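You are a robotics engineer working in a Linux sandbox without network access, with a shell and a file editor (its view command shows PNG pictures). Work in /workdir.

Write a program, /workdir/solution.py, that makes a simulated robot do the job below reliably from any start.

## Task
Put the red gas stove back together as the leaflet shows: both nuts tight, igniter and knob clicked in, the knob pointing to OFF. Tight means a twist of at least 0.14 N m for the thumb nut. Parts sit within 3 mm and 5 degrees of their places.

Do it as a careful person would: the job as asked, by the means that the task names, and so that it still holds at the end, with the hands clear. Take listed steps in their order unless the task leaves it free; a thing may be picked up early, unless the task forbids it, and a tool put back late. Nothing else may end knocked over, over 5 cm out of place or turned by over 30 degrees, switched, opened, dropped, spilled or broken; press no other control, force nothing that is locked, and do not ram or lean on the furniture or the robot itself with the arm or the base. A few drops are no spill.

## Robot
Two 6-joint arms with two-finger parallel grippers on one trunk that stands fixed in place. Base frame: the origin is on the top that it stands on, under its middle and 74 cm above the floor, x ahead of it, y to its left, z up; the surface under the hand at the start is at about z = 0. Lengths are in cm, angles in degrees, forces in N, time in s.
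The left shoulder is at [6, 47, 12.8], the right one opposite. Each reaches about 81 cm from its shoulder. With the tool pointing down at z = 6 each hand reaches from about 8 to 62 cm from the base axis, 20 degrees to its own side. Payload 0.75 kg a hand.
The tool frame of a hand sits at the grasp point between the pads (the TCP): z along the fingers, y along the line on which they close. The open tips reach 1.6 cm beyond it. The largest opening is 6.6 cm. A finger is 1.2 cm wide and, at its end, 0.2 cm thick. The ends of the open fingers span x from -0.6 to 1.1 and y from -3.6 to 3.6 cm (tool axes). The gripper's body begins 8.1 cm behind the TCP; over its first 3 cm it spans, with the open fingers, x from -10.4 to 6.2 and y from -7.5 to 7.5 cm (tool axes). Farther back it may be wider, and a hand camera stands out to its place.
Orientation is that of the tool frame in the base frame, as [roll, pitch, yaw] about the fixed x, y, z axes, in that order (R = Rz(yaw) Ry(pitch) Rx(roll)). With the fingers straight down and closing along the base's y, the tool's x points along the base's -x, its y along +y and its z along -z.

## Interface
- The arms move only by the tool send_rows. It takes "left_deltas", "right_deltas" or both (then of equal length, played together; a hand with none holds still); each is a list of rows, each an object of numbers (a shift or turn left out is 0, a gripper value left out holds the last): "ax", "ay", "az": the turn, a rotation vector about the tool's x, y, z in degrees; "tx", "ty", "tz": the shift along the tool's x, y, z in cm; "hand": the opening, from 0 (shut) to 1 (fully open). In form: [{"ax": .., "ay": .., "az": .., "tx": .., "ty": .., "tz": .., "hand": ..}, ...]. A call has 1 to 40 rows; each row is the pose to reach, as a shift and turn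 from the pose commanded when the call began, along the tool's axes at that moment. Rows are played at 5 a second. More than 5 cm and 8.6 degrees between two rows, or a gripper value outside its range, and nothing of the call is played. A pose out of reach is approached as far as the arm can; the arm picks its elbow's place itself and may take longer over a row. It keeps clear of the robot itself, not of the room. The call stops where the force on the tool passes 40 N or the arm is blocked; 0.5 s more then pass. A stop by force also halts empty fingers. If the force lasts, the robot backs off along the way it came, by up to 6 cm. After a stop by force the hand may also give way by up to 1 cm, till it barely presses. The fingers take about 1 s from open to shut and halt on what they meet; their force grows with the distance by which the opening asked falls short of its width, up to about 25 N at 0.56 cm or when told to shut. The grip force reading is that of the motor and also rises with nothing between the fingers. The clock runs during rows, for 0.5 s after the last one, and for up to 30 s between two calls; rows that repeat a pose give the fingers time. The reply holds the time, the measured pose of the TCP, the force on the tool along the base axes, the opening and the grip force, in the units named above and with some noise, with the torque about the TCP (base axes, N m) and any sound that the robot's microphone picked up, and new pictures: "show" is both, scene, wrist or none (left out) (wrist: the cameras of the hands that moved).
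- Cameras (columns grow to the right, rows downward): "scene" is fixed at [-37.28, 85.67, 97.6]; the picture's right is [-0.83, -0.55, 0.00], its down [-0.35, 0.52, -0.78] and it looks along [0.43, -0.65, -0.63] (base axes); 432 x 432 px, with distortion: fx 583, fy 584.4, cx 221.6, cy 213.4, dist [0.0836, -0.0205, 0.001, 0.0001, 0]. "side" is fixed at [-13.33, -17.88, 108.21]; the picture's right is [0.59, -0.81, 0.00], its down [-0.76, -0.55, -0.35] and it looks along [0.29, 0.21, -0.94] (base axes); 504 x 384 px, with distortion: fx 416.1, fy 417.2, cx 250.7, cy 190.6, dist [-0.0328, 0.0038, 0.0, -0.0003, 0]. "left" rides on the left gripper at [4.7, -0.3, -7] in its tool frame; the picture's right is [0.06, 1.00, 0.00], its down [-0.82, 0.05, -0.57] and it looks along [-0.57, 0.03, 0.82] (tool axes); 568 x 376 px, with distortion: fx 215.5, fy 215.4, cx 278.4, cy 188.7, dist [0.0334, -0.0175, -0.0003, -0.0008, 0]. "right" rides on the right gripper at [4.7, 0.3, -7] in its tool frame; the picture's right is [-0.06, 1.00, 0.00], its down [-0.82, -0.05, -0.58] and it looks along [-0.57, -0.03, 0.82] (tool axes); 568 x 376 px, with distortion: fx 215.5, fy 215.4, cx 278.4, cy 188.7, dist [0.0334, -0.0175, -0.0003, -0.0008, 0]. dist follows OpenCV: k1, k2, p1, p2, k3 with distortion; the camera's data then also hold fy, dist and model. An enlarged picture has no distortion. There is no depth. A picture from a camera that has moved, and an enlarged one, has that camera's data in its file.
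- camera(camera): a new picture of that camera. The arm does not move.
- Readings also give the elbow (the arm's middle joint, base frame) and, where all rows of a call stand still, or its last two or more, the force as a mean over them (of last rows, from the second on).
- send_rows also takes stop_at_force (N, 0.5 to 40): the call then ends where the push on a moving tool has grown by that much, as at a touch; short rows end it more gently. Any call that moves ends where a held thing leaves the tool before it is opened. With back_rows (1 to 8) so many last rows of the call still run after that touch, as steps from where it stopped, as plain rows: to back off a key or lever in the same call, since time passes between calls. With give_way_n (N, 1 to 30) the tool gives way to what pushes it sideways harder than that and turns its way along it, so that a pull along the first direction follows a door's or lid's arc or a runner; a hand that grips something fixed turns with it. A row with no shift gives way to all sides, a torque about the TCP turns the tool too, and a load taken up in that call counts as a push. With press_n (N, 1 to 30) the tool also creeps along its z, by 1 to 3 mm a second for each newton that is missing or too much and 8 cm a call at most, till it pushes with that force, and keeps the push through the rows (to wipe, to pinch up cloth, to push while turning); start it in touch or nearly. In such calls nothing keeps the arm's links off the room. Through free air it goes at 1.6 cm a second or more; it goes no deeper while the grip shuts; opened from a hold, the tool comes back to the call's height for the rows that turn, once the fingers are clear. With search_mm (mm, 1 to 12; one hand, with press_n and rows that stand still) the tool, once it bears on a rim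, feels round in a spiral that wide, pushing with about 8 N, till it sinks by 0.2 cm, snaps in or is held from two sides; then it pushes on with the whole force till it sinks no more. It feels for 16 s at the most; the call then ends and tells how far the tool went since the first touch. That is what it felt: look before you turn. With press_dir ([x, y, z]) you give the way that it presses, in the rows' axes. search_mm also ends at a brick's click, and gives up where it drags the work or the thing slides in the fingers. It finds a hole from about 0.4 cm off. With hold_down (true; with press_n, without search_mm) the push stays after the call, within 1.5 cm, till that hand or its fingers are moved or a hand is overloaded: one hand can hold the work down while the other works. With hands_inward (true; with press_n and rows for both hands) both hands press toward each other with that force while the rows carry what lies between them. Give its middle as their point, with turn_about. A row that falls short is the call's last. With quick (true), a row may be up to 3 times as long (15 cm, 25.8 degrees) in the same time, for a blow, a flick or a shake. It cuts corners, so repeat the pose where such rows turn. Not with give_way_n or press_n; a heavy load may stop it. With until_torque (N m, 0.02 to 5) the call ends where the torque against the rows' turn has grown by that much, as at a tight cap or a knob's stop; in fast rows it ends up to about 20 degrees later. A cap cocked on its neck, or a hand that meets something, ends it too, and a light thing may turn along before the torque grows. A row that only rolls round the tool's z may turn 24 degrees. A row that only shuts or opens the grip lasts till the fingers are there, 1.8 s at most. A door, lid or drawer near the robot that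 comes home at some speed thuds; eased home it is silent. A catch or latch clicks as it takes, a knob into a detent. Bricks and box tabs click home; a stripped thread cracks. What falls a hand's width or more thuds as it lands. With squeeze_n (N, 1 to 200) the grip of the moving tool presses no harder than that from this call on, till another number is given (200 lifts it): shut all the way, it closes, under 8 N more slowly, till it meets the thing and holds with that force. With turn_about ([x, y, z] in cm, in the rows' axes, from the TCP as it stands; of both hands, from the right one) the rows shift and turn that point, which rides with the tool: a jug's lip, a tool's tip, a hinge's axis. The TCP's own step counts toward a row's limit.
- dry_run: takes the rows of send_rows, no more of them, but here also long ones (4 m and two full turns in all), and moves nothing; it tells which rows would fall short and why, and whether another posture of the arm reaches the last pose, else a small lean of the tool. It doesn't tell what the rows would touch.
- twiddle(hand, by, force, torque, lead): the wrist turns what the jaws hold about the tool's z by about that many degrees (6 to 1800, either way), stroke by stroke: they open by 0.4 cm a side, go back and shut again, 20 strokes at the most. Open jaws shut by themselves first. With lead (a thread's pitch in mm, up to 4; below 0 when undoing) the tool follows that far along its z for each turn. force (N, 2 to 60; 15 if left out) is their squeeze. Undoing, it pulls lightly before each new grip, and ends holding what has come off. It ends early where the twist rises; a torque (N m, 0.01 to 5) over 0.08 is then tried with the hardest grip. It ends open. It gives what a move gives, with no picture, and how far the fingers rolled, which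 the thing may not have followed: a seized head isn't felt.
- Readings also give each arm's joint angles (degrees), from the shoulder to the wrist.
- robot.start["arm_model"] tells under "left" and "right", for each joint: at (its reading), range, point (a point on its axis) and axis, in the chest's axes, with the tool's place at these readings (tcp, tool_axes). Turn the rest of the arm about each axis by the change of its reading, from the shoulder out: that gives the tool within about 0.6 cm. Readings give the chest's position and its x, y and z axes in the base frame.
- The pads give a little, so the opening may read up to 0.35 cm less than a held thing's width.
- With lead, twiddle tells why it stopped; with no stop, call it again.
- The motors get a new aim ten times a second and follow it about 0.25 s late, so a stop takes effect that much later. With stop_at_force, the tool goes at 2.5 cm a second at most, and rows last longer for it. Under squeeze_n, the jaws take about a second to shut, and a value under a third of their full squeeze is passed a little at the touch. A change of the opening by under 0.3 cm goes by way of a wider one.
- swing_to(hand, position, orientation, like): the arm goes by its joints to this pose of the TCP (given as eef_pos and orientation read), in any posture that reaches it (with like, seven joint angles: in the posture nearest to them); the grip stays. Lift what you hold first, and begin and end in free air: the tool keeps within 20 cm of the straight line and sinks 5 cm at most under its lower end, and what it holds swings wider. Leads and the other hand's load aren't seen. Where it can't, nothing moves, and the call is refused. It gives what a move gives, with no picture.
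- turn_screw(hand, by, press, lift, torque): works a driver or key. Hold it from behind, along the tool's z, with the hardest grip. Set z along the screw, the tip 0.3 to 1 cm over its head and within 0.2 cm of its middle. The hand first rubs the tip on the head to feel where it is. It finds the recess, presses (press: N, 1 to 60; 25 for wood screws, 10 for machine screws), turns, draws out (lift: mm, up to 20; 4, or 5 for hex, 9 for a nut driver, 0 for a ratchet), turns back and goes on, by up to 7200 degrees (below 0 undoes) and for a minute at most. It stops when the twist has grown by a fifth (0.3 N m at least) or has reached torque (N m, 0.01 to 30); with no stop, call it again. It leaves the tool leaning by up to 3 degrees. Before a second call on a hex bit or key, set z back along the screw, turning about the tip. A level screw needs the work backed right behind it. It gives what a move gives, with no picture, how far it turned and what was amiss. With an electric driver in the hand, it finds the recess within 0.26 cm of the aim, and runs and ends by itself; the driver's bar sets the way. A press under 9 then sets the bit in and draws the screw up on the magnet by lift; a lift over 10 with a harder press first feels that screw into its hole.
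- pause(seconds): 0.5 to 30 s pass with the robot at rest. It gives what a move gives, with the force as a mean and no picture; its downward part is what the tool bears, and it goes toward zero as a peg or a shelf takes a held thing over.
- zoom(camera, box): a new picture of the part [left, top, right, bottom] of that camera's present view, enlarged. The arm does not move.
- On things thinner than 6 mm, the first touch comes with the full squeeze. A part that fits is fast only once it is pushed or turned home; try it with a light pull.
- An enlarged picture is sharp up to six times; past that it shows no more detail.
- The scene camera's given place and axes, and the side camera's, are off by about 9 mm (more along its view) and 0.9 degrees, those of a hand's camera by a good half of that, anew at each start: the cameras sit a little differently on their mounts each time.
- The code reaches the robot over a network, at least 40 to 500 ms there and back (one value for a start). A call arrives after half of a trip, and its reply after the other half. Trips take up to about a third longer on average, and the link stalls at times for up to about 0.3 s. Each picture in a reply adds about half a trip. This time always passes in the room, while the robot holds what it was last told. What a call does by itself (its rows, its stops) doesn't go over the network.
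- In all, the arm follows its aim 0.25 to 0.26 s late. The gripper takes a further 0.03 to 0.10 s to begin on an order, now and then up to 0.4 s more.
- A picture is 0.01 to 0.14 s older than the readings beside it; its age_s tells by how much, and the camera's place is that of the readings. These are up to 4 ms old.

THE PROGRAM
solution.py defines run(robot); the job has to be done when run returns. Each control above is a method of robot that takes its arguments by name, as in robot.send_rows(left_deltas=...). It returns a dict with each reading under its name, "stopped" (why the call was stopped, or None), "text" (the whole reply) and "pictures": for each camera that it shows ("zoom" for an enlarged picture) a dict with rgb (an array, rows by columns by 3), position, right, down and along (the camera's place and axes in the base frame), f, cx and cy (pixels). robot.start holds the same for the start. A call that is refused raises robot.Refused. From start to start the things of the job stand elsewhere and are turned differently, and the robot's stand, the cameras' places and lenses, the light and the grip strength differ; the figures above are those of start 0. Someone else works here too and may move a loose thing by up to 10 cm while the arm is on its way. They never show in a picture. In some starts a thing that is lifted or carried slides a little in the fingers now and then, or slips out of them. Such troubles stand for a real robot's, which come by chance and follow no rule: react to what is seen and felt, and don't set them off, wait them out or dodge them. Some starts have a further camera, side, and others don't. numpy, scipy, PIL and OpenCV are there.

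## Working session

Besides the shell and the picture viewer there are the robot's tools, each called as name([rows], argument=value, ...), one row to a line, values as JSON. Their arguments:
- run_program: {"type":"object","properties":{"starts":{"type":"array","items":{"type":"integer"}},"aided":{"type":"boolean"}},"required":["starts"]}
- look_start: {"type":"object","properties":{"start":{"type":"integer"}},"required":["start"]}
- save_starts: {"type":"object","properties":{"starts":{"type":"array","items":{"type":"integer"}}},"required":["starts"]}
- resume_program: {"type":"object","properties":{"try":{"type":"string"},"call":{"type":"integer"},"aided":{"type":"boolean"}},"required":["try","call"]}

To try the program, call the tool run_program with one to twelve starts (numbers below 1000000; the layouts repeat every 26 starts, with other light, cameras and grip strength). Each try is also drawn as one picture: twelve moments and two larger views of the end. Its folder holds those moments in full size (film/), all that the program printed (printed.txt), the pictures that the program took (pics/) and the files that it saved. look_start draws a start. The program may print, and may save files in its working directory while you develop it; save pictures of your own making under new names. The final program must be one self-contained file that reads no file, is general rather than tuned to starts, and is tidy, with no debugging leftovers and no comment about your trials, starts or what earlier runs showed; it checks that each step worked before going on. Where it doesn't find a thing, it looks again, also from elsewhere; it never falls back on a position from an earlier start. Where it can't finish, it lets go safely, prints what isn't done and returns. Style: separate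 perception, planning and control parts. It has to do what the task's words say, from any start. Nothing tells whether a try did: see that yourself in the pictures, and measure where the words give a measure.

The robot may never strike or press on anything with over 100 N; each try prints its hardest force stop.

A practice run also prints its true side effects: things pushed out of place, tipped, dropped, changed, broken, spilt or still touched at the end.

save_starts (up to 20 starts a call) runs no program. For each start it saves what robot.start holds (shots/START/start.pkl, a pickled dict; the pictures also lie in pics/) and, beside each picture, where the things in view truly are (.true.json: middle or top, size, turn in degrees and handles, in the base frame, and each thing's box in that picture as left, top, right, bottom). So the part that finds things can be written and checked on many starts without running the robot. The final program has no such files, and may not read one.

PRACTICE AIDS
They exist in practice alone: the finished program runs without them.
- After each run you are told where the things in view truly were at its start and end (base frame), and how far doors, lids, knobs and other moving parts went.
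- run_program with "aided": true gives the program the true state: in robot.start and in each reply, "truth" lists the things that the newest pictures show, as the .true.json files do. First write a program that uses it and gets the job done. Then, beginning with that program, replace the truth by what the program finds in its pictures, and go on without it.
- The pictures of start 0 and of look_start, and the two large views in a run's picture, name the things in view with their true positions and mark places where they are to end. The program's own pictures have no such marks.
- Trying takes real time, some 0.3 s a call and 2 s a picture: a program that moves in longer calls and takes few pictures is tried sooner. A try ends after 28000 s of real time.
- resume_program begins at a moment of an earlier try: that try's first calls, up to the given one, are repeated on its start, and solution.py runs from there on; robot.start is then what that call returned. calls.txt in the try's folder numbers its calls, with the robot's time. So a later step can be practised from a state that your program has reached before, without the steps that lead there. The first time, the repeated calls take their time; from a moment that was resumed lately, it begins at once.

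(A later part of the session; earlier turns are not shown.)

```bash
cd /workdir; ls runs/030_start387 | head -80; cat runs/030_start387/printed.txt | head -50; wc runs/030_start387/dev.txt
```

```text
calls.txt
dev.txt
film
film.png
fit_001_board.jpg
fit_002_igniter.jpg
fit_003_igniter.jpg
fit_004_stove.jpg
fit_005_igniter_held.jpg
fit_006_igniter_held.jpg
fit_007_igniter_held.jpg
fit_008_board.jpg
fit_009_igniter_held.jpg
fit_010_board.jpg
fit_011_igniter_held.jpg
fit_012_board.jpg
fit_013_igniter_held.jpg
fit_014_board.jpg
fit_015_igniter_held.jpg
fit_016_board.jpg
fit_017_igniter_held.jpg
fit_018_board.jpg
fit_019_igniter_held.jpg
fit_020_igniter_held.jpg
fit_021_board.jpg
fit_022_igniter_held.jpg
fit_023_board.jpg
fit_024_igniter_held.jpg
fit_025_board.jpg
fit_026_igniter_held.jpg
fit_027_board.jpg
fit_028_igniter_held.jpg
fit_029_board.jpg
fit_030_igniter_held.jpg
fit_031_igniter_held.jpg
fit_032_board.jpg
fit_033_igniter_held.jpg
fit_034_board.jpg
fit_035_igniter_held.jpg
fit_036_board.jpg
fit_037_igniter_held.jpg
fit_038_board.jpg
fit_039_igniter_held.jpg
fit_040_board.jpg
fit_041_igniter_held.jpg
fit_042_board.jpg
fit_043_igniter_held.jpg
fit_044_board.jpg
fit_045_igniter_held.jpg
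fit_046_board.jpg
fit_047_igniter_held.jpg
fit_048_igniter_held.jpg
fit_049_board.jpg
fit_050_igniter_held.jpg
fit_051_board.jpg
fit_052_igniter_held.jpg
fit_053_board.jpg
fit_054_igniter_held.jpg
fit_055_board.jpg
fit_056_igniter_held.jpg
fit_057_board.jpg
fit_058_igniter_held.jpg
fit_059_board.jpg
fit_060_igniter_held.jpg
fit_061_board.jpg
fit_062_igniter_held.jpg
fit_063_board.jpg
fit_064_igniter_held.jpg
fit_065_board.jpg
fit_066_igniter_held.jpg
fit_067_board.jpg
fit_068_igniter_held.jpg
fit_069_board.jpg
fit_070_igniter_held.jpg
fit_071_board.jpg
fit_072_igniter_held.jpg
fit_073_board.jpg
fit_074_igniter_held.jpg
fit_075_board.jpg
fit_076_igniter_held.jpg
Trying again: the igniter has turned too far in the hand.
Trying again: the igniter does not go into its place.
Trying again: the igniter does not go into its place.
Trying again: the igniter does not go into its place.
Trying again: the igniter does not go into its place.
Trying again: the igniter does not go into its place.
Giving up: the igniter could not be fitted. Not fitted: igniter, burner body, first nut, second nut, drip plate, flame ring, burner cap, first prong, second prong, third prong, fourth prong, knob.
  670  7279 44235 runs/030_start387/dev.txt
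```

```bash
cd /workdir; cat src/80_skills.py
```

```text
# ======================================================================================
# Control: looking round, taking and putting
# ======================================================================================

class Fitter:
    """Both arms at work on the scene."""

    def __init__(self, robot):
        self.arms = [Arm(robot, side) for side in ('left', 'right')]
        self.arm = self.arms[0]  # the one at work
        self.scene = Scene([arm.chain.shoulder for arm in self.arms])
        self.sight = Sight(self.scene)
        self.album = []
        self.hunts = 0

    # ---- going about ----

    def load(self, arm):
        return next((thing for thing in self.scene.things if thing.holder is arm), None)

    def go(self, arm, goal, **options):
        thing = self.load(arm)
        points = apply(thing.local, thing.kind.skin) if thing else None
        arm.follow(plan_way(arm, drawn_in(arm, goal), self.scene.obstacles(thing), points), **options)

    def park(self, arm):
        goal = outpost(arm, arm.sign * 15, 25, 22)
        if distance(arm.frame[:3, 3], goal[:3, 3]) > 3:
            self.go(arm, goal)

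    def call_up(self, arm):
        """Puts this arm to work, and gets the other out of its way. A stop of one arm resets both commands."""
        for other in self.arms:
            if other is not arm:
                self.park(other)
                other.adrift = True
        self.arm = arm

    def shoot(self, goal):
        """Takes a picture from as near to this pose as there is room, and adds it to the album."""
        arm = self.arm
        self.go(arm, backed_off(arm, goal, self.scene.obstacles()), opening=FULL_OPENING, show='wrist')
        self.album.append((arm, arm.joints.copy(), arm.reply['pictures'][arm.side]))

    # ---- looking round ----

    def views(self, first=0):
        return [arm.view(picture, joints, FULL_OPENING) for arm, joints, picture in self.album[first:]]

    def pan(self, bearings, radius, height, lean):
        """Takes pictures round the arm's stand; bearings count outward."""
        for bearing in bearings:
            self.shoot(outpost(self.arm, self.arm.sign * bearing, radius, height, lean))

    def pictures(self):
        return [picture for arm, _, picture in self.album if arm is self.arm]

    def survey(self):
        """Draws both hands in, looks round and takes bearings; where that fails, it looks again from farther out."""
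        for arm in self.arms:
            arm.swing(arm.solve(outpost(arm, arm.joints[0], 16, 28, -10)))
        for arm in self.arms:
            self.arm = arm
            self.pan(*NEAR_PAN)
            arm.table = table_tone(self.pictures())
        try:
            self.take_bearings()
        except Trouble as trouble:
            print(f'Looking again: {trouble}.')
            for arm in self.arms:
                self.call_up(arm)
                self.pan(*FAR_PAN)
            self.take_bearings()

    def calibrate(self, arm, stove):
        """Calibrates an arm on views of the stove; gives the stove's pose as this arm sees it."""
        self.call_up(arm)
        arm.mount, sightings = find_fingers(self.pictures(), arm.mount, FULL_OPENING)[0], []
        for stance in CALIBRATION_POSES:
            self.shoot(short_of(arm, stove.frame[:3, 3], *stance))
            view = arm.look()
            fit = spot_stove(view, stove.frame)
            if fit.support > 0.5:
                if angle_between(fit.frame, stove.frame) > 30:
                    sightings.clear()
                sightings.append((arm.joints.copy(), inverse(view.frame) @ fit.frame, fit))
                stove.put(raised(levelled(fit.frame), -fit.frame[2, 3]))
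            if len(sightings) == 4:
                mount, finger_fit = find_fingers(self.pictures(), arm.mount, FULL_OPENING)
                arm.offsets, arm.mount, seen = calibrate(arm.chain, mount, finger_fit, sightings, stove.frame)
                stove.put(levelled(seen))
                return stove.frame
        raise Trouble(f'the {arm.side} camera does not make out the stove')

    def take_bearings(self):
        """Finds the stove and the leaflet, and calibrates both arms so that they agree on where the stove is."""
        stove, leaflet = Thing(CASE, np.eye(4)), Thing(LEAFLET, np.eye(4))
        views = self.views()
        self.scene.things.clear()
        for thing, area in ((stove, BETWEEN_THE_ARMS), (leaflet, FAR_SIDE)):
            self.sight.search(views, thing, *area, least=0)
            self.scene.things.append(thing)
        seen = [self.calibrate(arm, stove) for arm in self.arms]
        if angle_between(*seen) > 15:
            raise Trouble('the two cameras disagree on how the stove stands')
        stove.put(blend(*seen, 0.5))
        for arm, frame in zip(self.arms, seen):
            arm.rebase(stove.frame @ inverse(frame))
        self.sight.search(self.views(), leaflet, *FAR_SIDE, least=0)

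    def find_parts(self):
        """Finds the loose parts, the rack with the prongs and the board with the igniter."""
        views = self.views()
        for kind in (PLATE, RACK, BOARD, BODY, RING, CAP, KNOB, NUT, NUT):
            thing = Thing(kind, np.eye(4))
            self.scene.things.append(thing)
            for content, place in CONTENTS.get(kind, ()):
                self.scene.things.append(Thing(content, place, thing, home=Seat(thing, place, HOLDER_DEPTH)))
            if not self.sight.search(views, thing, least=0.15):
                self.hunt(thing)

    def look_round(self, thing):
        """Looks for a thing near where it was last seen, from higher up, and then everywhere."""
        place, first, missing = thing.middle, len(self.album), thing
        self.call_up(min(self.arms, key=lambda arm: (self.load(arm) is not None, arm is not self.arm)))
        for stances in SEARCH_POSES:
            for stance in stances:
                self.shoot(short_of(self.arm, place, *stance))
            missing = self.sight.relocate(self.views(first), thing, place[:2], 14)
            if missing is None:
                return
        self.hunt(missing)

    def hunt(self, thing):
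        """Looks for a thing all over the table, with each free hand in turn."""
        first, self.hunts = len(self.album), self.hunts + 1
        arms = sorted(self.arms, key=lambda arm: distance(arm.chain.shoulder, thing.middle))
        for pan, arm in itertools.product((FAR_PAN, NEAR_PAN), arms):
            if self.hunts <= MOST_HUNTS and self.load(arm) is None:
                self.call_up(arm)
                self.pan(*pan)
                if self.sight.search(self.views(first), thing):
                    return
        if self.hunts > MOST_HUNTS or not self.sight.search(self.views(first), thing, least=0.1):
            raise DeadEnd(f'the {thing.kind.name} is nowhere to be seen')

    def close_up(self, thing, *points):
        return self.arm.zoom(np.vstack([thing.skin, *points]))

    def check_on(self, thing):
        """Corrects the pose of a thing under the hand; tells whether it is there."""
        view = self.arm.look()
        if not self.sight.track_root(view, thing.root):
            self.sight.refute(thing.root)
            return False
        if thing.kind is KNOB:
            self.sight.read_pointer(view, thing)
        return thing.holder is None or self.sight.track_rider(view, thing)

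    def examine(self, nut):
        """Looks at a loose nut from the top and from the side; tells whether it is there, and notes how it rests."""
        self.call_up(nearest(self.arms, nut.frame))
        views = []
        for stance in NUT_STANCES:
            self.shoot(viewpoint(self.arm, self.scene, nut, *stance))
            views.append(self.arm.zoom(nut.middle + grid(*[(-1.6, 1.6)] * 3, 4)))
        return self.sight.read_nut(*views, nut)

    # ---- taking ----

    def reach_for(self, thing, move):
        """Brings the open fingers round a thing; gives False if it turns out to lie otherwise than planned."""
        arm, grip = move.arm, move.grip
        self.call_up(arm)
        thing.put(move.source, thing.holder)
        thing.grip, arm.latched = grip, False
        height = headroom(apply(thing.frame @ grip.tool, finger_points(grip.width / 2)), self.scene.bodies(), 1.5)
        self.go(arm, raised(thing.frame @ grip.tool, height), opening=grip.gape, show='wrist')
        if not self.check_on(thing):
            self.look_round(thing)
            return False
        if distance(thing.frame[:3, 3], move.source[:3, 3]) > 1.5 or angle_between(thing.frame, move.source) > 15:
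            return False
        self.close_in(thing)
        return True

    def close_in(self, thing):
        """Lowers the open fingers round a thing; for a flat thing they feel for the table."""
        arm, grip = self.arm, thing.grip
        flat = apply(thing.frame @ grip.tool, finger_points(grip.gape))[:, 2].min() < 0.15

        def goal():
            return raised(thing.frame @ grip.tool, 0.4 * flat)

        arm.move(goal(), 0.8)
        for _ in range(3):
            arm.settle(goal(), grip.pad, 0.07, (-0.15, 0.15))
            self.sight.track(self.close_up(thing), thing, 0.15, 0.05, 0.3, 3, least=0.3)
            error = arm.error(goal(), grip.pad)
            if np.hypot(*error[:2]) < 0.13 and abs(error[2]) < 0.2:
                break
        if np.abs(error).max() > 0.45:
            raise Trouble(f'the hand does not get to the {thing.kind.name}')
        if flat:
            arm.land(raised(goal(), -0.5), grip.pad)
            arm.sink(raised(goal(), -0.65), grip.pad)

    def lift(self, thing):
        """Closes the fingers on a thing and lifts it clear."""
        arm, grip = self.arm, thing.grip
        arm.set_fingers(0)
        if not arm.holds(grip):
            raise Trouble(f'the fingers did not close on the {thing.kind.name}')
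        if thing.holder is None:
            thing.home = Seat(None, thing.frame)
        thing.put(thing.frame, arm)
        thing.local = between_pads(thing.local, grip)
        self.lift_clear(thing)

    def lift_clear(self, thing):
        self.arm.rise(headroom(thing.skin, self.scene.bodies(thing), 1.0) + 0.5, 0.4)

    def let_go(self, gape):
        """Opens the fingers and takes them up and away."""
        arm = self.arm
        arm.set_fingers(gape)
        height = headroom(apply(arm.frame, finger_points(arm.opening)), self.scene.bodies(), 1.5)
        arm.rise(max(height, 3), show='wrist')

    # ---- putting ----

    def hover(self, thing, seat):
        """Brings the held thing over its seat; gives the seat, turned as it suits the arm."""
        arm, grip = thing.holder, replace(thing.grip, tool=inverse(thing.local))
        cost, frame = best_seating(arm, thing.kind, seat, grip, self.scene.obstacles(thing))
        if cost >= NO_WAY and angle_between(grip.tool, thing.grip.tool) > SLIGHT_TURN and seat is not thing.home:
            raise Trouble(f'the {thing.kind.name} has turned too far in the hand')
        seat = replace(seat, local=seat.local @ inverse(seat.frame) @ frame, depth=max(seat.depth - grip.short, 0))
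        height = headroom(apply(frame, thing.kind.skin), self.scene.bodies(thing), 1.8)
        self.call_up(arm)
        self.go(arm, raised(frame, max(height, seat.depth + 2.5)) @ grip.tool, show='wrist')
        return seat

    def approach(self, thing, seat):
        """Hovers over the seat, and does so anew if that has moved or the thing has turned in the hand."""
        held, turned = thing.local, self.hover(thing, seat)
        if not self.sight_seat(thing, seat):
            self.look_round(seat.holder.root)
        elif angle_between(held, thing.local) < SLIGHT_TURN:
            return turned
        turned = self.hover(thing, seat)
        self.sight_seat(thing, seat)
        return turned

    def sight_seat(self, thing, seat):
        """Measures the held thing and its seat anew; tells whether the seat was seen."""
        if not self.arm.holds(thing.grip):
            raise Trouble(f'the {thing.kind.name} is no longer in the hand')
        view = self.arm.look()
        seen = seat.holder is None or self.sight.track_root(view, seat.holder.root)
        if seen and seat.holder and seat.holder.kind is PLATE:
            self.sight.track(view, seat.holder, 0.05, 0.03, 0.1, 0.4, least=0.55, reach=4)
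        if not self.sight.track_held(self.close_up(thing, seat.frame[:3, 3]), thing) and seat is not thing.home:
            raise Trouble(f'the {thing.kind.name} does not lie in the hand as it should')
        if seat.thread and tilt_of(thing.local) < 169:
            raise Trouble(f'the {thing.kind.name} lies crooked in the hand')
        return seen

    def put(self, thing, seat):
        """Lowers the held thing into its seat, and keeps hold of it."""
        arm, thing.target = thing.holder, seat
        turned = self.approach(thing, seat)

        def goal(height, peck):
            x, y, yaw = np.multiply(peck, seat.peck)
            return raised(turned.frame @ shift(x, y) @ turn(z=yaw), height) @ inverse(thing.local)

        for peck in PECKS:
            held = thing.local
            arm.move(goal(turned.depth + 0.45, peck), 0.8, show='wrist')
            self.sight_seat(thing, seat)
            if angle_between(held, thing.local) > SLIGHT_TURN:
                self.lift_clear(thing)
                turned = self.approach(thing, seat)
                continue
            foot = thing.local[:3, 3]
            arm.settle(goal(turned.depth + 0.45, peck), foot, 0.2, (-0.2, 0.3))
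            with suppress(Bump):
                arm.land(goal(max(turned.depth - 0.3, 0), peck), foot)
                if self.push_home(goal(0, peck), foot, turned):
                    return
            if seat.clicks and arm.latched:
                return
            arm.rise(0.4)
        raise Trouble(f'the {thing.kind.name} does not go into its place')

    def push_home(self, goal, foot, seat):
        """Sinks the foot of a held thing to the goal; presses harder only on what is in its guide and has to click."""
        arm = self.arm
        height = arm.sink(goal, foot)
        if seat.clicks and not arm.latched and height > seat.depth - 0.25:
            arm.feel_round()
            height = arm.error(goal, foot)[2]
        for force in (5, 10, 14, 20):
            if arm.latched if seat.clicks else height < 0.15:
                break
            if force > 5 and not (seat.clicks and height < seat.depth - 0.25):
                break
            arm.press(force, foot)
            height = arm.error(goal, foot)[2]
        if seat.clicks:
            return arm.latched
        centred = np.hypot(*arm.error(goal, foot)[:2]) < (0.25 if seat.thread else 0.5)
        return seat.holder is None or (centred and height < max(0.4 * seat.depth, 0.2))

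    def seat(self, thing, seat):
        """Notes that the thing in the hand now belongs to its seat."""
        thing.put(seat.frame @ turn(z=yaw_of(inverse(seat.frame) @ thing.frame)), seat.holder)

    def take_again(self, arm, nut, seat):
        """Grips a nut that is on its stud, and centres it there; tells whether it was found."""
        nut.put(levelled(nut.frame), nut.holder)
        if not self.reach_for(nut, Move(arm, nut.grip, nut.frame, seat)):
            return False
        arm.set_fingers(0)
        nut.local[:2, 3] = seat.local[:2, 3]
        arm.settle(nut.frame @ nut.grip.tool, nut.grip.pad, 0.08, (-0.2, 0.2), tries=3)
        return True

    def screw_down(self, nut, seat):
        """Turns a nut, stroke by stroke, till it has twice in a row resisted with the twist of a tight one."""
        arm, top = self.arm, nut.local
        tool = inverse(nut.frame) @ arm.frame
        tool[:2, 3] -= apply(tool, nut.grip.pad)[:2]
        nut.grip = replace(nut.grip, tool=tool)
        wrist, gape, turned, resisted = arm.joints[5], nut.grip.width + 0.65, 0, 0
        for stroke in range(MOST_STROKES):
            angle = STROKE / 2 if resisted else STROKE
            resisted = resisted + 1 if arm.roll(angle, 0, until_torque=TIGHT) else 0
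            turned += 0 if resisted else angle
            nut.local = raised(top, -min(PITCH * turned / 360, top[2, 3] - seat.local[2, 3] + seat.thread))
            if resisted == 2:
                arm.roll(wrist + STROKE / 2 - arm.command[5], gape)
                return
            check = stroke % 4 == 0 or resisted or not arm.holds(nut.grip)
            arm.roll(wrist - arm.command[5], gape, show='wrist' if check else 'none')
            if check:
                self.sight.track_root(arm.look(), nut.root)
                off, askew = self.sight.misfit([self.close_up(nut)], nut)
                if turned < 360 and (off > 0.5 or askew > 12):
                    raise Trouble('the nut has come off its stud')
            arm.settle(nut.frame @ tool, nut.grip.pad, 0.08 if check else 0.15, (-0.2, 0.2), tries=3)
        raise DeadEnd('a nut does not get tight')

    def register(self, thing):
        """Corrects the pose of what a thing rests on, by all but the thing itself; gives the change."""
        root, holder, local = thing.root, thing.holder, thing.local
        before = root.frame
        thing.put(thing.frame)
        self.sight.track_root(self.arm.look(), root)
        thing.holder, thing.local = holder, local
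        return root.frame @ inverse(before)

    def inspect(self, thing, seat, leniency=1.0):
        """Looks at a thing from above and from the side; tells whether it sits in its seat, else finds where it is."""
        self.register(thing)
        above, size = self.close_up(thing), thing.kind.size
        self.shoot(viewpoint(self.arm, self.scene, thing, 5 + size / 2, 3 + size / 4, 20, yaw_of(self.arm.frame)))
        above.carry(self.register(thing))
        views = [above, self.close_up(thing)]
        off, askew = self.sight.misfit(views, thing)
        if off < 0.35 * leniency and askew < seat.play * leniency:
            thing.home = seat
            return True
        if not self.sight.track_astray(views, thing):
            self.look_round(thing)
        return False

    def release(self, thing, seat, leniency=1.0):
        """Lets go of a thing in its seat; tells whether it is there."""
        self.let_go(thing.grip.gape)
        if seat.holder is None:
            thing.home = seat
            return self.check_on(thing)
        return self.arm.latched if seat.clicks else self.inspect(thing, seat, leniency)

    # ---- fitting ----

    def bring(self, thing, seat, spare_seats):
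        """Moves a thing to its seat, by way of stops if need be, and keeps hold of it there."""
        for _ in range(MOST_MOVES):
            if thing.kind is NUT and not self.examine(thing):
                self.sight.refute(thing)
                self.look_round(thing)
                continue
            move = plan_step(self.scene, self.arms, thing, seat, spare_seats)
            if move is None:
                raise Trouble(f'no way to move the {thing.kind.name}')
            if self.reach_for(thing, move):
                self.lift(thing)
                self.put(thing, move.seat)
                self.seat(thing, move.seat)
                if move.seat is seat:
                    return move.arm
                self.release(thing, move.seat)
        raise Trouble(f'the {thing.kind.name} keeps getting away')

    def empty_hand(self, thing):
        """Puts a thing back if it is still in the hand, and takes the hand away; tells whether it was."""
        if thing.holder in self.arms:
            self.arm = thing.holder
            if self.arm.holds(thing.grip):
                self.lift_clear(thing)
                self.put(thing, thing.home)
                self.seat(thing, thing.home)
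                return self.release(thing, thing.home)
            seat = likeliest_rest(thing)
            thing.put(seat.frame, seat.holder)
        self.let_go(thing.grip.gape if thing.grip else FULL_OPENING)
        return False

    def install(self, thing, seat, spare_seats=()):
        """Fits a thing in its seat, and tries again where that goes wrong."""
        arm, upset = None, False
        for attempt in range(MOST_ATTEMPTS):
            try:
                if upset and not self.empty_hand(thing):
                    self.look_round(thing)
                upset = False
                if not (arm and is_fast(thing, seat, arm.latched)):
                    arm = self.bring(thing, seat, spare_seats)
                elif seat.thread and not self.take_again(arm, thing, seat):
                    continue
                if seat.thread:
                    self.screw_down(thing, seat)
                if self.release(thing, seat, 1 + 0.15 * attempt):
                    return
                print(f'Trying again: the {thing.kind.name} does not sit right.')
            except Trouble as trouble:
                print(f'Trying again: {trouble}.')
                self.arm.mishaps.append(self.arm.frame)
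                upset = True
        raise DeadEnd(f'the {thing.kind.name} could not be fitted')

    def wind_up(self):
        """Sets down whatever is held, and takes both hands clear."""
        for arm in self.arms:
            self.arm, thing = arm, self.load(arm)
            with suppress(Trouble, DeadEnd):
                if thing:
                    self.empty_hand(thing)
            self.arm = arm
            with suppress(Trouble):
                if self.load(arm):
                    self.lay_down(thing)
            with suppress(Trouble):
                if arm.opening < FULL_OPENING - 0.3:
                    self.let_go(max(arm.opening + 1, 3))
                self.park(arm)

    def lay_down(self, thing):
        """Lowers the held thing onto a free part of the table by feel, and lets go."""
        arm = self.arm
        for place in free_places(self.scene, thing, [arm], 1):
            goal = place @ pose(axes=thing.frame[:3, :3])
            goal = raised(goal, -apply(goal, thing.kind.skin)[:, 2].min()) @ inverse(thing.local)
            self.go(arm, raised(goal, 2.5))
            with suppress(Bump):
                arm.sink(raised(goal, -1), thing.grip.pad)
            thing.put(thing.frame)
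            self.let_go(thing.grip.gape)
```

```bash
cd /workdir; head -90 runs/030_start387/dev.txt | cut -c1-200
```

```text
  10    23   rivals stove 8 0.15(33,17,0.0,y-93,t0) 0.01(32,19,0.0,y-132,t0) 0.01(25,22,0.0,y-56,t0)
  10    23   rivals leaflet 8 0.43(59,5,0.0,y3,t0) 0.22(59,-7,0.0,y12,t0) 0.19(46,-3,0.0,y-9,t0)
  12    32   spot 0.85 [0.32 1.93 -0.45|-3.7 0.0 1.0]
  13    36   spot 0.88 [0.12 0.12 -0.36|-3.7 -0.9 0.0]
  14    41   spot 0.81 [-0.14 0.14 -0.33|-3.1 -0.2 0.1]
  15    45   spot 0.61 [-0.23 0.47 -0.84|-3.0 0.5 0.5]
  15    45   calibrate left off [-0.  -0.3  0.2  2.7 -2.  -1.7] [37.73 17.04 0.02|0.0 -0.0 -90.6]
  18    55   spot 0.75 [1.28 1.39 -0.66|4.2 -2.5 -3.1]
  19    58   spot 0.86 [-0.07 -0.13 -0.65|4.4 -2.4 0.2]
  20    64   spot 0.79 [-0.03 -0.12 -0.56|3.7 -2.0 -0.1]
  21    68   spot 0.74 [-0.48 -1.34 -0.62|3.1 -2.1 2.1]
  21    68   calibrate right off [ 0.  -0.3 -0.1  4.8  0.3 -2.4] [35.04 17.73 -0.01|-0.0 0.0 -89.9]
  21    68   rivals leaflet 16 0.57(52,8,0.0,y4,t0) 0.30(53,-3,0.0,y4,t0) 0.30(54,-13,0.0,y5,t0)
  21    68   rivals stove 16 0.68(36,17,0.0,y-90,t0) 0.07(36,10,0.0,y90,t0) 0.07(36,17,0.0,y-118,t0)
  21    68   rivals leaflet 16 0.57(52,8,0.0,y4,t0) 0.30(54,-13,0.0,y5,t0) 0.27(53,-3,0.0,y4,t0)
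  24    84   spot 0.85 [-0.11 -0.04 -0.01|-0.3 0.2 -0.1]
  25    88   spot 0.85 [0.11 0.00 -0.02|-0.4 -0.5 0.0]
  26    94   spot 0.84 [-0.08 0.06 -0.02|0.3 0.0 0.1]
  27    98   spot 0.61 [-0.02 0.01 -0.03|-0.2 0.3 -0.1]
  27    98   calibrate left off [-0.  -0.2  0.2  2.8 -2.  -1.6] [36.24 17.21 0.00|0.0 -0.0 -90.7]
  30   107   spot 0.82 [-0.10 0.22 -0.13|0.2 -0.3 0.5]
  31   111   spot 0.85 [-0.04 0.07 -0.04|0.4 -0.2 0.1]
  32   117   spot 0.85 [-0.01 -0.17 -0.03|-0.3 0.1 -0.0]
  33   121   spot 0.71 [0.10 0.03 -0.03|-0.1 -0.4 -0.1]
  33   121   calibrate right off [ 0.  -0.3 -0.2  4.9  0.4 -2.5] [35.95 17.57 0.00|0.0 0.0 -89.8]
  33   121   rivals leaflet 24 0.57(52,8,0.0,y4,t0) 0.39(54,-13,0.0,y6,t0) 0.36(53,-4,0.0,y5,t0)
  33   121   rivals plate 24 0.60(48,44,0.0,y76,t0) 0.09(47,45,0.0,y39,t0) 0.05(36,48,0.0,y65,t0)
  33   121   rivals rack 24 0.15(42,-14,0.0,y-2,t0) 0.14(45,-14,0.0,y178,t0) 0.02(28,-13,0.0,y-29,t0)
  34   121 hunt rack
  42   154   rivals rack 6 0.01(27,-17,0.0,y167,t0) 0.01(27,-15,0.0,y-39,t0) 0.01(26,-13,0.0,y-12,t0)
  50   174   rivals rack 12 0.37(42,-13,0.0,y-2,t0) 0.09(44,-14,0.0,y179,t0) 0.04(28,-15,0.0,y168,t0)
  50   174   rivals board 24 0.70(27,-20,0.0,y-102,t0) 0.43(29,-8,0.0,y79,t0) 0.30(30,-4,0.0,y78,t0)
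  50   174   rivals body 24 0.69(29,55,0.0,y26,t0) 0.20(29,55,0.0,y130,t0) 0.14(27,57,0.0,y34,t0)
  50   174   rivals ring 24 0.71(28,35,0.0,y-0,t0) 0.02(24,33,0.0,y0,t0) 0.02(22,-29,0.0,y0,t0)
  50   174   rivals cap 24 0.63(15,-0,0.0,y0,t0) 0.32(16,-0,0.0,y-0,t0) 0.06(15,-11,0.0,y0,t0)
  50   174   rivals knob 24 0.22(14,-10,0.0,y-11,t0) 0.01(-6,37,0.0,y1,t0) 0.01(-2,38,0.0,y-2,t0)
  50   174   rivals nut 24 0.97(24,-29,0.0,y0,t0) 0.52(48,-32,0.0,y0,t0) 0.45(47,-32,0.0,y0,t0)
  50   174   rivals nut 24 0.52(48,-32,0.0,y0,t0) 0.45(47,-32,0.0,y0,t0) 0.06(27,-18,0.6,y0,t0)
  50   174 stove [-0.88 -0.60 0.00|0.0 -0.0 0.7] leaflet 0.6/0 plate 0.1/-1 rack 0.4/-0 board 0.2/0 body 0.4/-2 ring 0.1/0 cap 0.1/0 knob 0.1/-106 nut 0.1/0 nut 0.7/-0
  50   174 reach_for igniter right lean 32 cost 8.1 to stove
  51   203   fit 1 board  0.82/174 [0.14 0.09 0.05|0.0 -0.0 -0.2] z 0.05
  51   203   fit 2 igniter  0.88/66 [-0.01 -0.00 -0.01|-0.1 0.0 -0.0] z 0.79
  57   214   settle [-0.04 0.04 0.02]
  58   214   fit 3 igniter  0.55/356 [0.00 0.00 0.02|-0.1 -0.1 0.0] z 0.81
  58   214   reach_for True
  60   219     move [0.02 -0.00 0.18] [ 26.98 -20.12   6.2 ] [-1.9, -4.0, -2.0] 33.2
  60   219   lift igniter width 1.05
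  60   219 put igniter right to stove
  62   231   fit 4 stove  0.76/527 [-0.12 -0.05 0.06|0.2 0.0 -0.0] z 0.06
  63   231   fit 5 igniter  0.48/357 [-0.00 -0.01 -0.00|0.0 0.2 0.0] z 7.31
  63   231   fit 6 igniter  0.48/357 [-0.00 -0.01 -0.00|0.0 0.2 0.0] z 7.31
  63   231   fit 7 igniter  0.56/347 [0.47 0.43 0.28|7.4 -7.6 -0.1] z 7.59
  63   231   held igniter True [0.30 0.02 -0.09|-0.1 10.6 -0.1]
  63   231 TROUBLE Trouble the igniter has turned too far in the hand 
  63   231 empty_hand igniter TRUE [ 3.9 -0.  10.3] foot 7.6 yaw 150 tilt 0 (mine [ 3.8  0.1 10.2] y-45 t11)
  64   236     move [-0.05 -0.10 -0.46] [35.99 13.39  9.52] [6.7, 15.3, 2.4] 32.8
  64   236 put igniter right to board
  65   246   fit 8 board  0.98/45 [0.04 0.06 -0.02|0.0 0.0 -0.0] z 0.03
  66   246   fit 9 igniter  0.57/344 [-0.01 0.02 -0.16|0.4 0.1 -0.0] z 4.28
  66   246   held igniter True [-0.06 0.01 0.15|-0.3 -0.2 -0.1]
  67   248     move [0.01 -0.00 0.03] [ 27.22 -19.87   4.5 ] [0.9, 1.3, -1.3] 33.0
  67   248   fit 10 board  0.96/49 [0.03 -0.01 0.00|0.0 -0.0 -0.1] z 0.03
  68   248   fit 11 igniter  0.58/338 [-0.00 0.01 -0.04|0.2 0.0 0.0] z 2.35
  68   248   held igniter True [-0.02 0.00 0.04|-0.2 -0.2 -0.1]
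  68   248   settle [-0.02 0.02 -0.01]
  73   258   land [0.08 0.01 0.36]
  74   260     move [0.02 0.01 0.59] [ 27.33 -19.85   4.09] [4.0, 5.9, 11.7] 33.7
  75   262     move [0.02 0.03 0.60] [ 27.36 -19.81   4.08] [2.1, 2.8, 12.3] 32.5
  75   262   sink [0.14 0.07 1.09][2.1, 2.8, 12.3]
  76   264   press 5 z 1.93 
  77   265     move [-0.03 -0.01 -0.03] [ 27.33 -19.81   4.46] [-0.9, -0.5, -0.8] 32.4
  78   266     move [0.06 -0.05 -0.02] [ 27.3  -19.92   4.48] [-1.6, -3.0, -2.0] 33.2
  78   266   fit 12 board  0.94/51 [-0.03 -0.01 -0.01|0.0 -0.0 0.0] z 0.03
  79   266   fit 13 igniter  0.58/341 [-0.00 0.03 0.01|0.4 0.1 0.0] z 2.34
  79   266   held igniter True [-0.00 0.01 -0.01|-0.3 -0.2 -0.1]
  79   266   settle [0.08 -0.00 -0.01]
  83   274   land [0.12 0.14 0.36]
  84   276     move [-0.01 0.00 0.60] [ 27.33 -19.78   4.09] [3.2, 2.7, 8.5] 33.2
  85   278     move [0.00 0.01 0.61] [ 27.33 -19.77   4.08] [1.2, 1.2, 9.4] 33.1
  85   278   sink [0.12 0.16 1.10][1.2, 1.2, 9.4]
  86   280   press 5 z 1.93 
  87   282     move [-0.09 -0.09 0.09] [ 27.24 -19.87   4.57] [-1.1, -1.6, -1.6] 32.9
  88   283     move [-0.10 -0.07 0.06] [ 27.11 -19.97   4.56] [0.7, -0.4, -1.0] 33.0
  88   283   fit 14 board  0.96/50 [-0.05 -0.05 0.00|0.0 -0.0 -0.0] z 0.03
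  89   283   fit 15 igniter  0.58/338 [-0.00 0.00 -0.01|0.1 0.0 -0.0] z 2.40
  89   283   held igniter True [-0.00 0.00 0.01|-0.1 -0.0 -0.0]
  89   283   settle [-0.07 -0.02 0.05]
  93   290   land [-0.00 0.12 0.36]
  94   292     move [0.00 0.03 0.57] [ 27.18 -19.81   4.07] [2.8, 3.6, 11.7] 32.8
  95   294     move [0.02 0.03 0.63] [ 27.21 -19.77   4.08] [1.9, 3.0, 10.1] 32.8
```

```bash
cd /workdir; cat src/70_arm.py; cat exp/i1.py exp/j2.py; cat dev/m.py
```

```text
# ======================================================================================
# Control: one arm
# ======================================================================================

class Arm:
    """Moves one hand to true poses, allowing for its calibration and for the friction in its joints."""

    STIFFNESS = np.radians([43.0, 265.0, 227.0, 10.0, 37.0, 10.4])  # N m per degree
    ROW_SHIFT, ROW_TURN = 4.6, 8.0

    def __init__(self, robot, side):
        self.robot, self.side, self.sign = robot, side, 1 if side == 'left' else -1
        self.nominal, self.chain = (Chain(robot.start['arm_model'][side], np.array(robot.start['chest position']))
                                    for _ in range(2))
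        self.offsets = np.zeros(6)
        self.learnt = np.zeros((2, 6))
        self.latched = False  # whether the thing last handled was heard to click in, and not to come out again
        self.table = None
        self.note(robot.start)
        self.mount = inverse(self.read) @ View(robot.start['pictures'][side]).frame
        self.command = self.joints.copy()
        self.adrift = False  # whether the command is only roughly known
        self.mishaps = []    # poses of the tool at which something went wrong

    def note(self, reply):
        axes = Rotation.from_euler('xyz', reply[self.side + '_orientation'], degrees=True).as_matrix()
        self.read = pose(reply[self.side + '_eef_pos'], axes)
        self.joints = self.nominal.solve(self.read)
        self.opening = reply[self.side + '_width']
        heard = ' '.join(line for line in reply['text'].splitlines() if line.startswith('heard'))
        self.latched = (self.latched or 'snap' in heard) and 'pop' not in heard
        self.reply = reply

    @property
    def frame(self):
        """The true pose of the tool."""
        return self.chain.forward(self.joints + self.offsets)

    def holds(self, grip):
        return abs(self.opening - grip.width) < min(0.27, 0.7 * grip.width)

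    def rebase(self, change):
        """Shifts the arm's idea of where it stands, and turns it about the vertical."""
        self.chain.shoulder = apply(change, self.chain.shoulder)
        self.offsets[0] += yaw_of(change)

    def solve(self, tool):
        """The joint readings at which the tool truly has this pose."""
        return self.chain.solve(tool) - self.offsets

    def slopes(self, point):
        return self.chain.slopes(self.joints + self.offsets, point)

    def error(self, goal, point):
        """Where a point of the tool is, less where it would be at the goal."""
        return apply(self.frame, point) - apply(goal, point)

    # ---- friction ----

    def lags(self, joints):
        """How far each joint comes to rest from its command, after moving up (row 0) or down (row 1)."""
        lean = np.sin(np.radians(joints[1]))
        return self.learnt + [[-0.15, 0.05 + 0.35 * lean, -0.1, -0.08, -0.25, -0.12],
                              [0.15, max(1.25 + 1.9 * lean, 0.2), 0.8, 0.08, 0.25, 0.12]]

    def aim(self, joints, motion):
        """The command that brings the joints here in the course of this motion."""
        up, down = self.lags(joints)
        share = np.clip(motion / 0.04, -1, 1)
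        return joints - (up + down) / 2 - share * (up - down) / 2

    def learn(self, goal, motion):
        moved = np.flatnonzero(np.abs(motion) >= 0.04)
        self.learnt[(motion[moved] < 0).astype(int), moved] += 0.25 * np.clip((self.joints - goal)[moved], -0.6, 0.6)
        self.learnt = np.clip(self.learnt, -1.5, 1.5)

    # ---- calls ----

    def rows_to(self, start, end):
        """Joint commands from start to end, as many as the limits of a row ask for."""
        for count in itertools.count(1):
            steps = np.linspace(start, end, count + 1)
            frames = [self.nominal.forward(step) for step in steps]
            moves = np.array([to_vector(inverse(a) @ b) for a, b in zip(frames, frames[1:])])
            if (np.linalg.norm(moves.reshape(-1, 2, 3), axis=2) <= (self.ROW_SHIFT, self.ROW_TURN)).all():
                return list(steps[1:])

    def call(self, control, **arguments):
        try:
            self.note(control(**arguments))
        except self.robot.Refused as refusal:
            raise Trouble(f'the {self.side} arm refuses: {refusal}') from refusal

    def play(self, moves, end, opening=None, **options):
        """Sends poses, given in the frame of the commanded one, as rows; end is the last one as a joint command."""
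        rows = [dict(zip(('tx', 'ty', 'tz', 'ax', 'ay', 'az'), map(float, to_vector(move)))) for move in moves]
        if opening is not None:
            rows = [dict(row, hand=float(np.clip(opening / FULL_OPENING, 0, 1))) for row in rows]
        self.call(self.robot.send_rows, **{self.side + '_deltas': rows}, **options)
        self.command, stop = end, self.reply['stopped'] or ''
        if stop or 'out of reach' in self.reply['text']:
            self.command, self.adrift = self.joints.copy(), True
        if 'force on the tool' in stop:
            raise Bump(f'the {self.side} hand has met something')
        if stop and 'torque grew' not in stop and ('held thing left' not in stop or opening is None):
            raise Trouble(stop.split(';')[0])

    def send(self, commands, **options):
        """Plays joint commands. After a stop, a swing on the spot first makes the command a known one again."""
        if self.adrift:
            with suppress(Trouble):
                self.swing(self.aim(self.joints, np.zeros(6)))
        steps = [step for a, b in zip([self.command, *commands], commands) for step in self.rows_to(a, b)]
        for first in range(0, len(steps), 40):
            back, part = inverse(self.nominal.forward(self.command)), steps[first:first + 40]
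            self.play([back @ self.nominal.forward(step) for step in part], part[-1], **options)

    def swing(self, joints):
        """Goes by the joints to an absolute command; rows count from there on."""
        tool = self.nominal.forward(joints)
        angles = Rotation.from_matrix(tool[:3, :3]).as_euler('xyz', degrees=True)
        self.call(self.robot.swing_to, hand=self.side, position=tool[:3, 3].tolist(), orientation=angles.tolist(),
                  like=[0, 0, 0, 90, 0, 90, 0])
        self.command, self.adrift = np.array(joints, float), bool(self.reply['stopped'])

    # ---- motions ----

    def follow(self, path, free=True, hold=1, **options):
        """Runs through joint readings, then eases the command so that nothing creeps on."""
        path = [self.joints, *path]
        commands = [self.aim(b, b - a) for a, b in zip(path, path[1:])]
        motion = path[-1] - path[-2]
        if len(path) > 2:
            commands.insert(0, self.aim(path[0], path[1] - path[0]))
        self.send(commands + commands[-1:] * hold + [self.aim(path[-1], 0 * motion)], **options)
        if free and not self.adrift:
            self.learn(path[-1], motion)

    def line(self, start, end, step):
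        """Joint readings along a straight line, about step cm apart."""
        move = to_vector(inverse(start) @ end)
        count = int(max(np.linalg.norm(move[:3]) / step, np.linalg.norm(move[3:]) / 7)) + 1
        return [self.solve(drawn_in(self, blend(start, end, n / count), 12)) for n in range(1, count + 1)]

    def move(self, goal, step=1.0, **options):
        self.follow(self.line(self.frame, goal, step), **options)

    def rise(self, height, step=0.6, **options):
        self.move(raised(self.frame, height), step, free=False, **options)

    def nudged(self, point, move, which):
        """Joint readings that shift a point of the tool as nearly by move as the chosen joints can."""
        result = self.joints.copy()
        result[which] += np.linalg.lstsq(self.slopes(point)[:len(move), which], move, rcond=None)[0]
        return result

    def settle(self, goal, point, within, heights, tries=5):
        """Corrects the pose till the point is that near its goal across, and between these heights over it.

        Small errors are taken out by the wrist alone, which sticks least.
        """
        for _ in range(tries):
            error = self.error(goal, point)
            aside, askew = np.hypot(*error[:2]), angle_between(goal, self.frame)
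            if askew > 1.5 or aside > 0.35 or not heights[0] < error[2] < heights[1]:
                self.follow([self.solve(goal)], hold=2)
            elif aside > within:
                self.follow([self.nudged(point, -error[:2], [3, 4])], hold=2)
            else:
                return

    def land(self, goal, point, within=0.05):
        """From just over the goal, lowers the point onto it by the shoulder alone, which drifts least."""
        for tries_left in range(5, -1, -1):
            error, slope = self.error(goal, point), self.slopes(point)[:, 1]
            miss = error[:2] - slope[:2] * error[2] / slope[2]
            if np.hypot(*miss) < within * (1.75 - 0.15 * tries_left) or not tries_left:
                break
            self.follow([self.nudged(point, -miss, [3, 4])], hold=2)
        drop = np.eye(6)[1] * (max(error[2], 0) + 0.12) / -slope[2]
        self.follow([self.joints + drop * share for share in (0.25, 0.5, 0.7, 0.87, 1)], free=False)

    def give(self, point):
        """The turn of each joint, in degrees, that one newton of downward push at this point takes."""
        return -self.slopes(point)[2] / 100 / np.radians(1) / self.STIFFNESS

    def sink(self, goal, point):
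        """Lowers the point in gentle steps till it is at the goal's height or is held up; tells how high it is then."""
        longest = np.clip(-8 * self.slopes(point)[2] @ self.give(point), 0.3, 0.7)
        height, stalls = self.error(goal, point)[2], 0
        while height > 0.04 and stalls < 2 and not self.latched:
            step = min(height + 0.15, longest)
            self.move(raised(self.frame, -step), 0.25, free=False)
            before, height = height, self.error(goal, point)[2]
            stalls += before - height < 0.3 * step
        return height

    def press(self, force, point):
        """Bears down with about this force for a moment."""
        base, push = self.aim(self.joints, np.array([0, 1, 1, 0, 0, 0])), force * self.give(point)
        self.send([base + share * push for share in (0.3, 0.65, 1, 1, 1)] + [base])

    def feel_round(self):
        """Bears down and lets the held thing feel its way into its guide."""
        with suppress(Trouble):
            self.play([np.eye(4)] * 3, self.command, press_n=10, search_mm=5, press_dir=(-self.read[2, :3]).tolist())
        self.command, self.adrift = self.joints.copy(), True

    def set_fingers(self, opening):
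        self.play([np.eye(4)] * 2, self.command, opening)

    def roll(self, angle, opening, **options):
        """Sets the fingers, then rolls the wrist alone; tells whether the twist has stopped it."""
        moves = [turn(z=part) for part in (*np.linspace(0, angle, max(int(abs(angle) / 23.8), 2) + 2), angle)]
        self.play(moves, self.command + angle * np.eye(6)[5], opening, **options)
        return 'torque grew' in (self.reply['stopped'] or '')

    # ---- camera ----

    def view(self, picture, joints=None, opening=None):
        """A picture as a view, taken here and now or else at these readings."""
        tool = self.frame if joints is None else self.chain.forward(joints + self.offsets)
        return View(picture, tool @ self.mount, [(finger_solids(opening or self.opening), tool)], self.table)

    def look(self):
        """The picture that came with the last move, else a new one."""
        if self.side not in (self.reply.get('pictures') or ()):
            self.reply = dict(self.reply, pictures=self.robot.camera(camera=self.side)['pictures'])
        return self.view(self.reply['pictures'][self.side])

    def zoom(self, points):
        """An enlarged view of these points and their surroundings."""
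        whole = self.view(self.robot.start['pictures'][self.side])
        pixels = np.clip(whole.project(points), 0, whole.size)
        low, high = pixels.min(0), pixels.max(0)
        share = np.clip(((high - low + 30) / whole.size).max() * 1.15, 1 / 4.5, 1)
        if share > 0.7:
            return self.look()
        half = share * whole.size / 2
        middle = np.clip((low + high) / 2, half, whole.size - half)
        window = [int(value) for value in np.r_[middle - half, middle + half]]
        return self.view(self.robot.zoom(camera=self.side, box=window)['pictures']['zoom'])


# ---- experiment: first steps only ----
_ls=leaflet_steps
def leaflet_steps(scene,arms): return itertools.islice(_ls(scene,arms),1)
_mv=Arm.move
def mv_(s,goal,*a,**k):
    _mv(s,goal,*a,**k)
    if s.opening<1.5: log('    move',e2s(s,goal,TIPS),apply(s.frame,TIPS).round(2),s.reply[s.side+'_ft_force'],s.reply[s.side+'_grasp_force'])
Arm.move=mv_
_run=run
_fi=Fitter.__init__
def fi_(s,r): CUR['F']=s;_fi(s,r)
Fitter.__init__=fi_
_fp=Fitter.find_parts
def fp_(s): _fp(s);check_truth(s,CUR['R']);CUR['R'].tag=''
Fitter.find_parts=fp_
for n in ('look_round','hunt'):
    def mk(old):
        def new(s,*a):
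            R=CUR['R'];R.tag='keep_'+old.__name__
            try:
                R.camera(camera='scene');return old(s,*a)
            finally: R.tag=''
        return new
    setattr(Fitter,n,mk(getattr(Fitter,n)))
def run(robot):
    R=Logged(robot);CUR['R']=R;R.tag='keep'
    try: _run(R)
    except Exception as e:
        log(traceback.format_exc());print('FAILED',repr(e))
    finally: finish(R)
import sys,glob,cv2,numpy as np
# m.py RUN n n n [RUN n n ...]  -> view/a.png
run=None;ims=[];cols=3;size=(568,376)
for a in sys.argv[1:]:
    if a.startswith('c='): cols=int(a[2:]);size=(1704//cols,1128//cols);continue
    if 'start' in a: run=glob.glob('/workdir/runs/*'+a)[0];continue
    f=glob.glob(run+'/fit_%03d_*.jpg'%int(a))[0];im=cv2.resize(cv2.imread(f),size,interpolation=cv2.INTER_CUBIC);cv2.putText(im,f.split('start')[1][:-4],(3,14),0,.5,(255,0,255),1);ims.append(im)
while len(ims)%cols: ims.append(np.zeros_like(ims[0]))
cv2.imwrite('/workdir/view/a.png',np.vstack([np.hstack(ims[i:i+cols]) for i in range(0,len(ims),cols)]))
```

```bash
cd /workdir/dev; python m.py 030_start387 2 3 5 7 9 11 13 19 76
```

```text
(no output)
```

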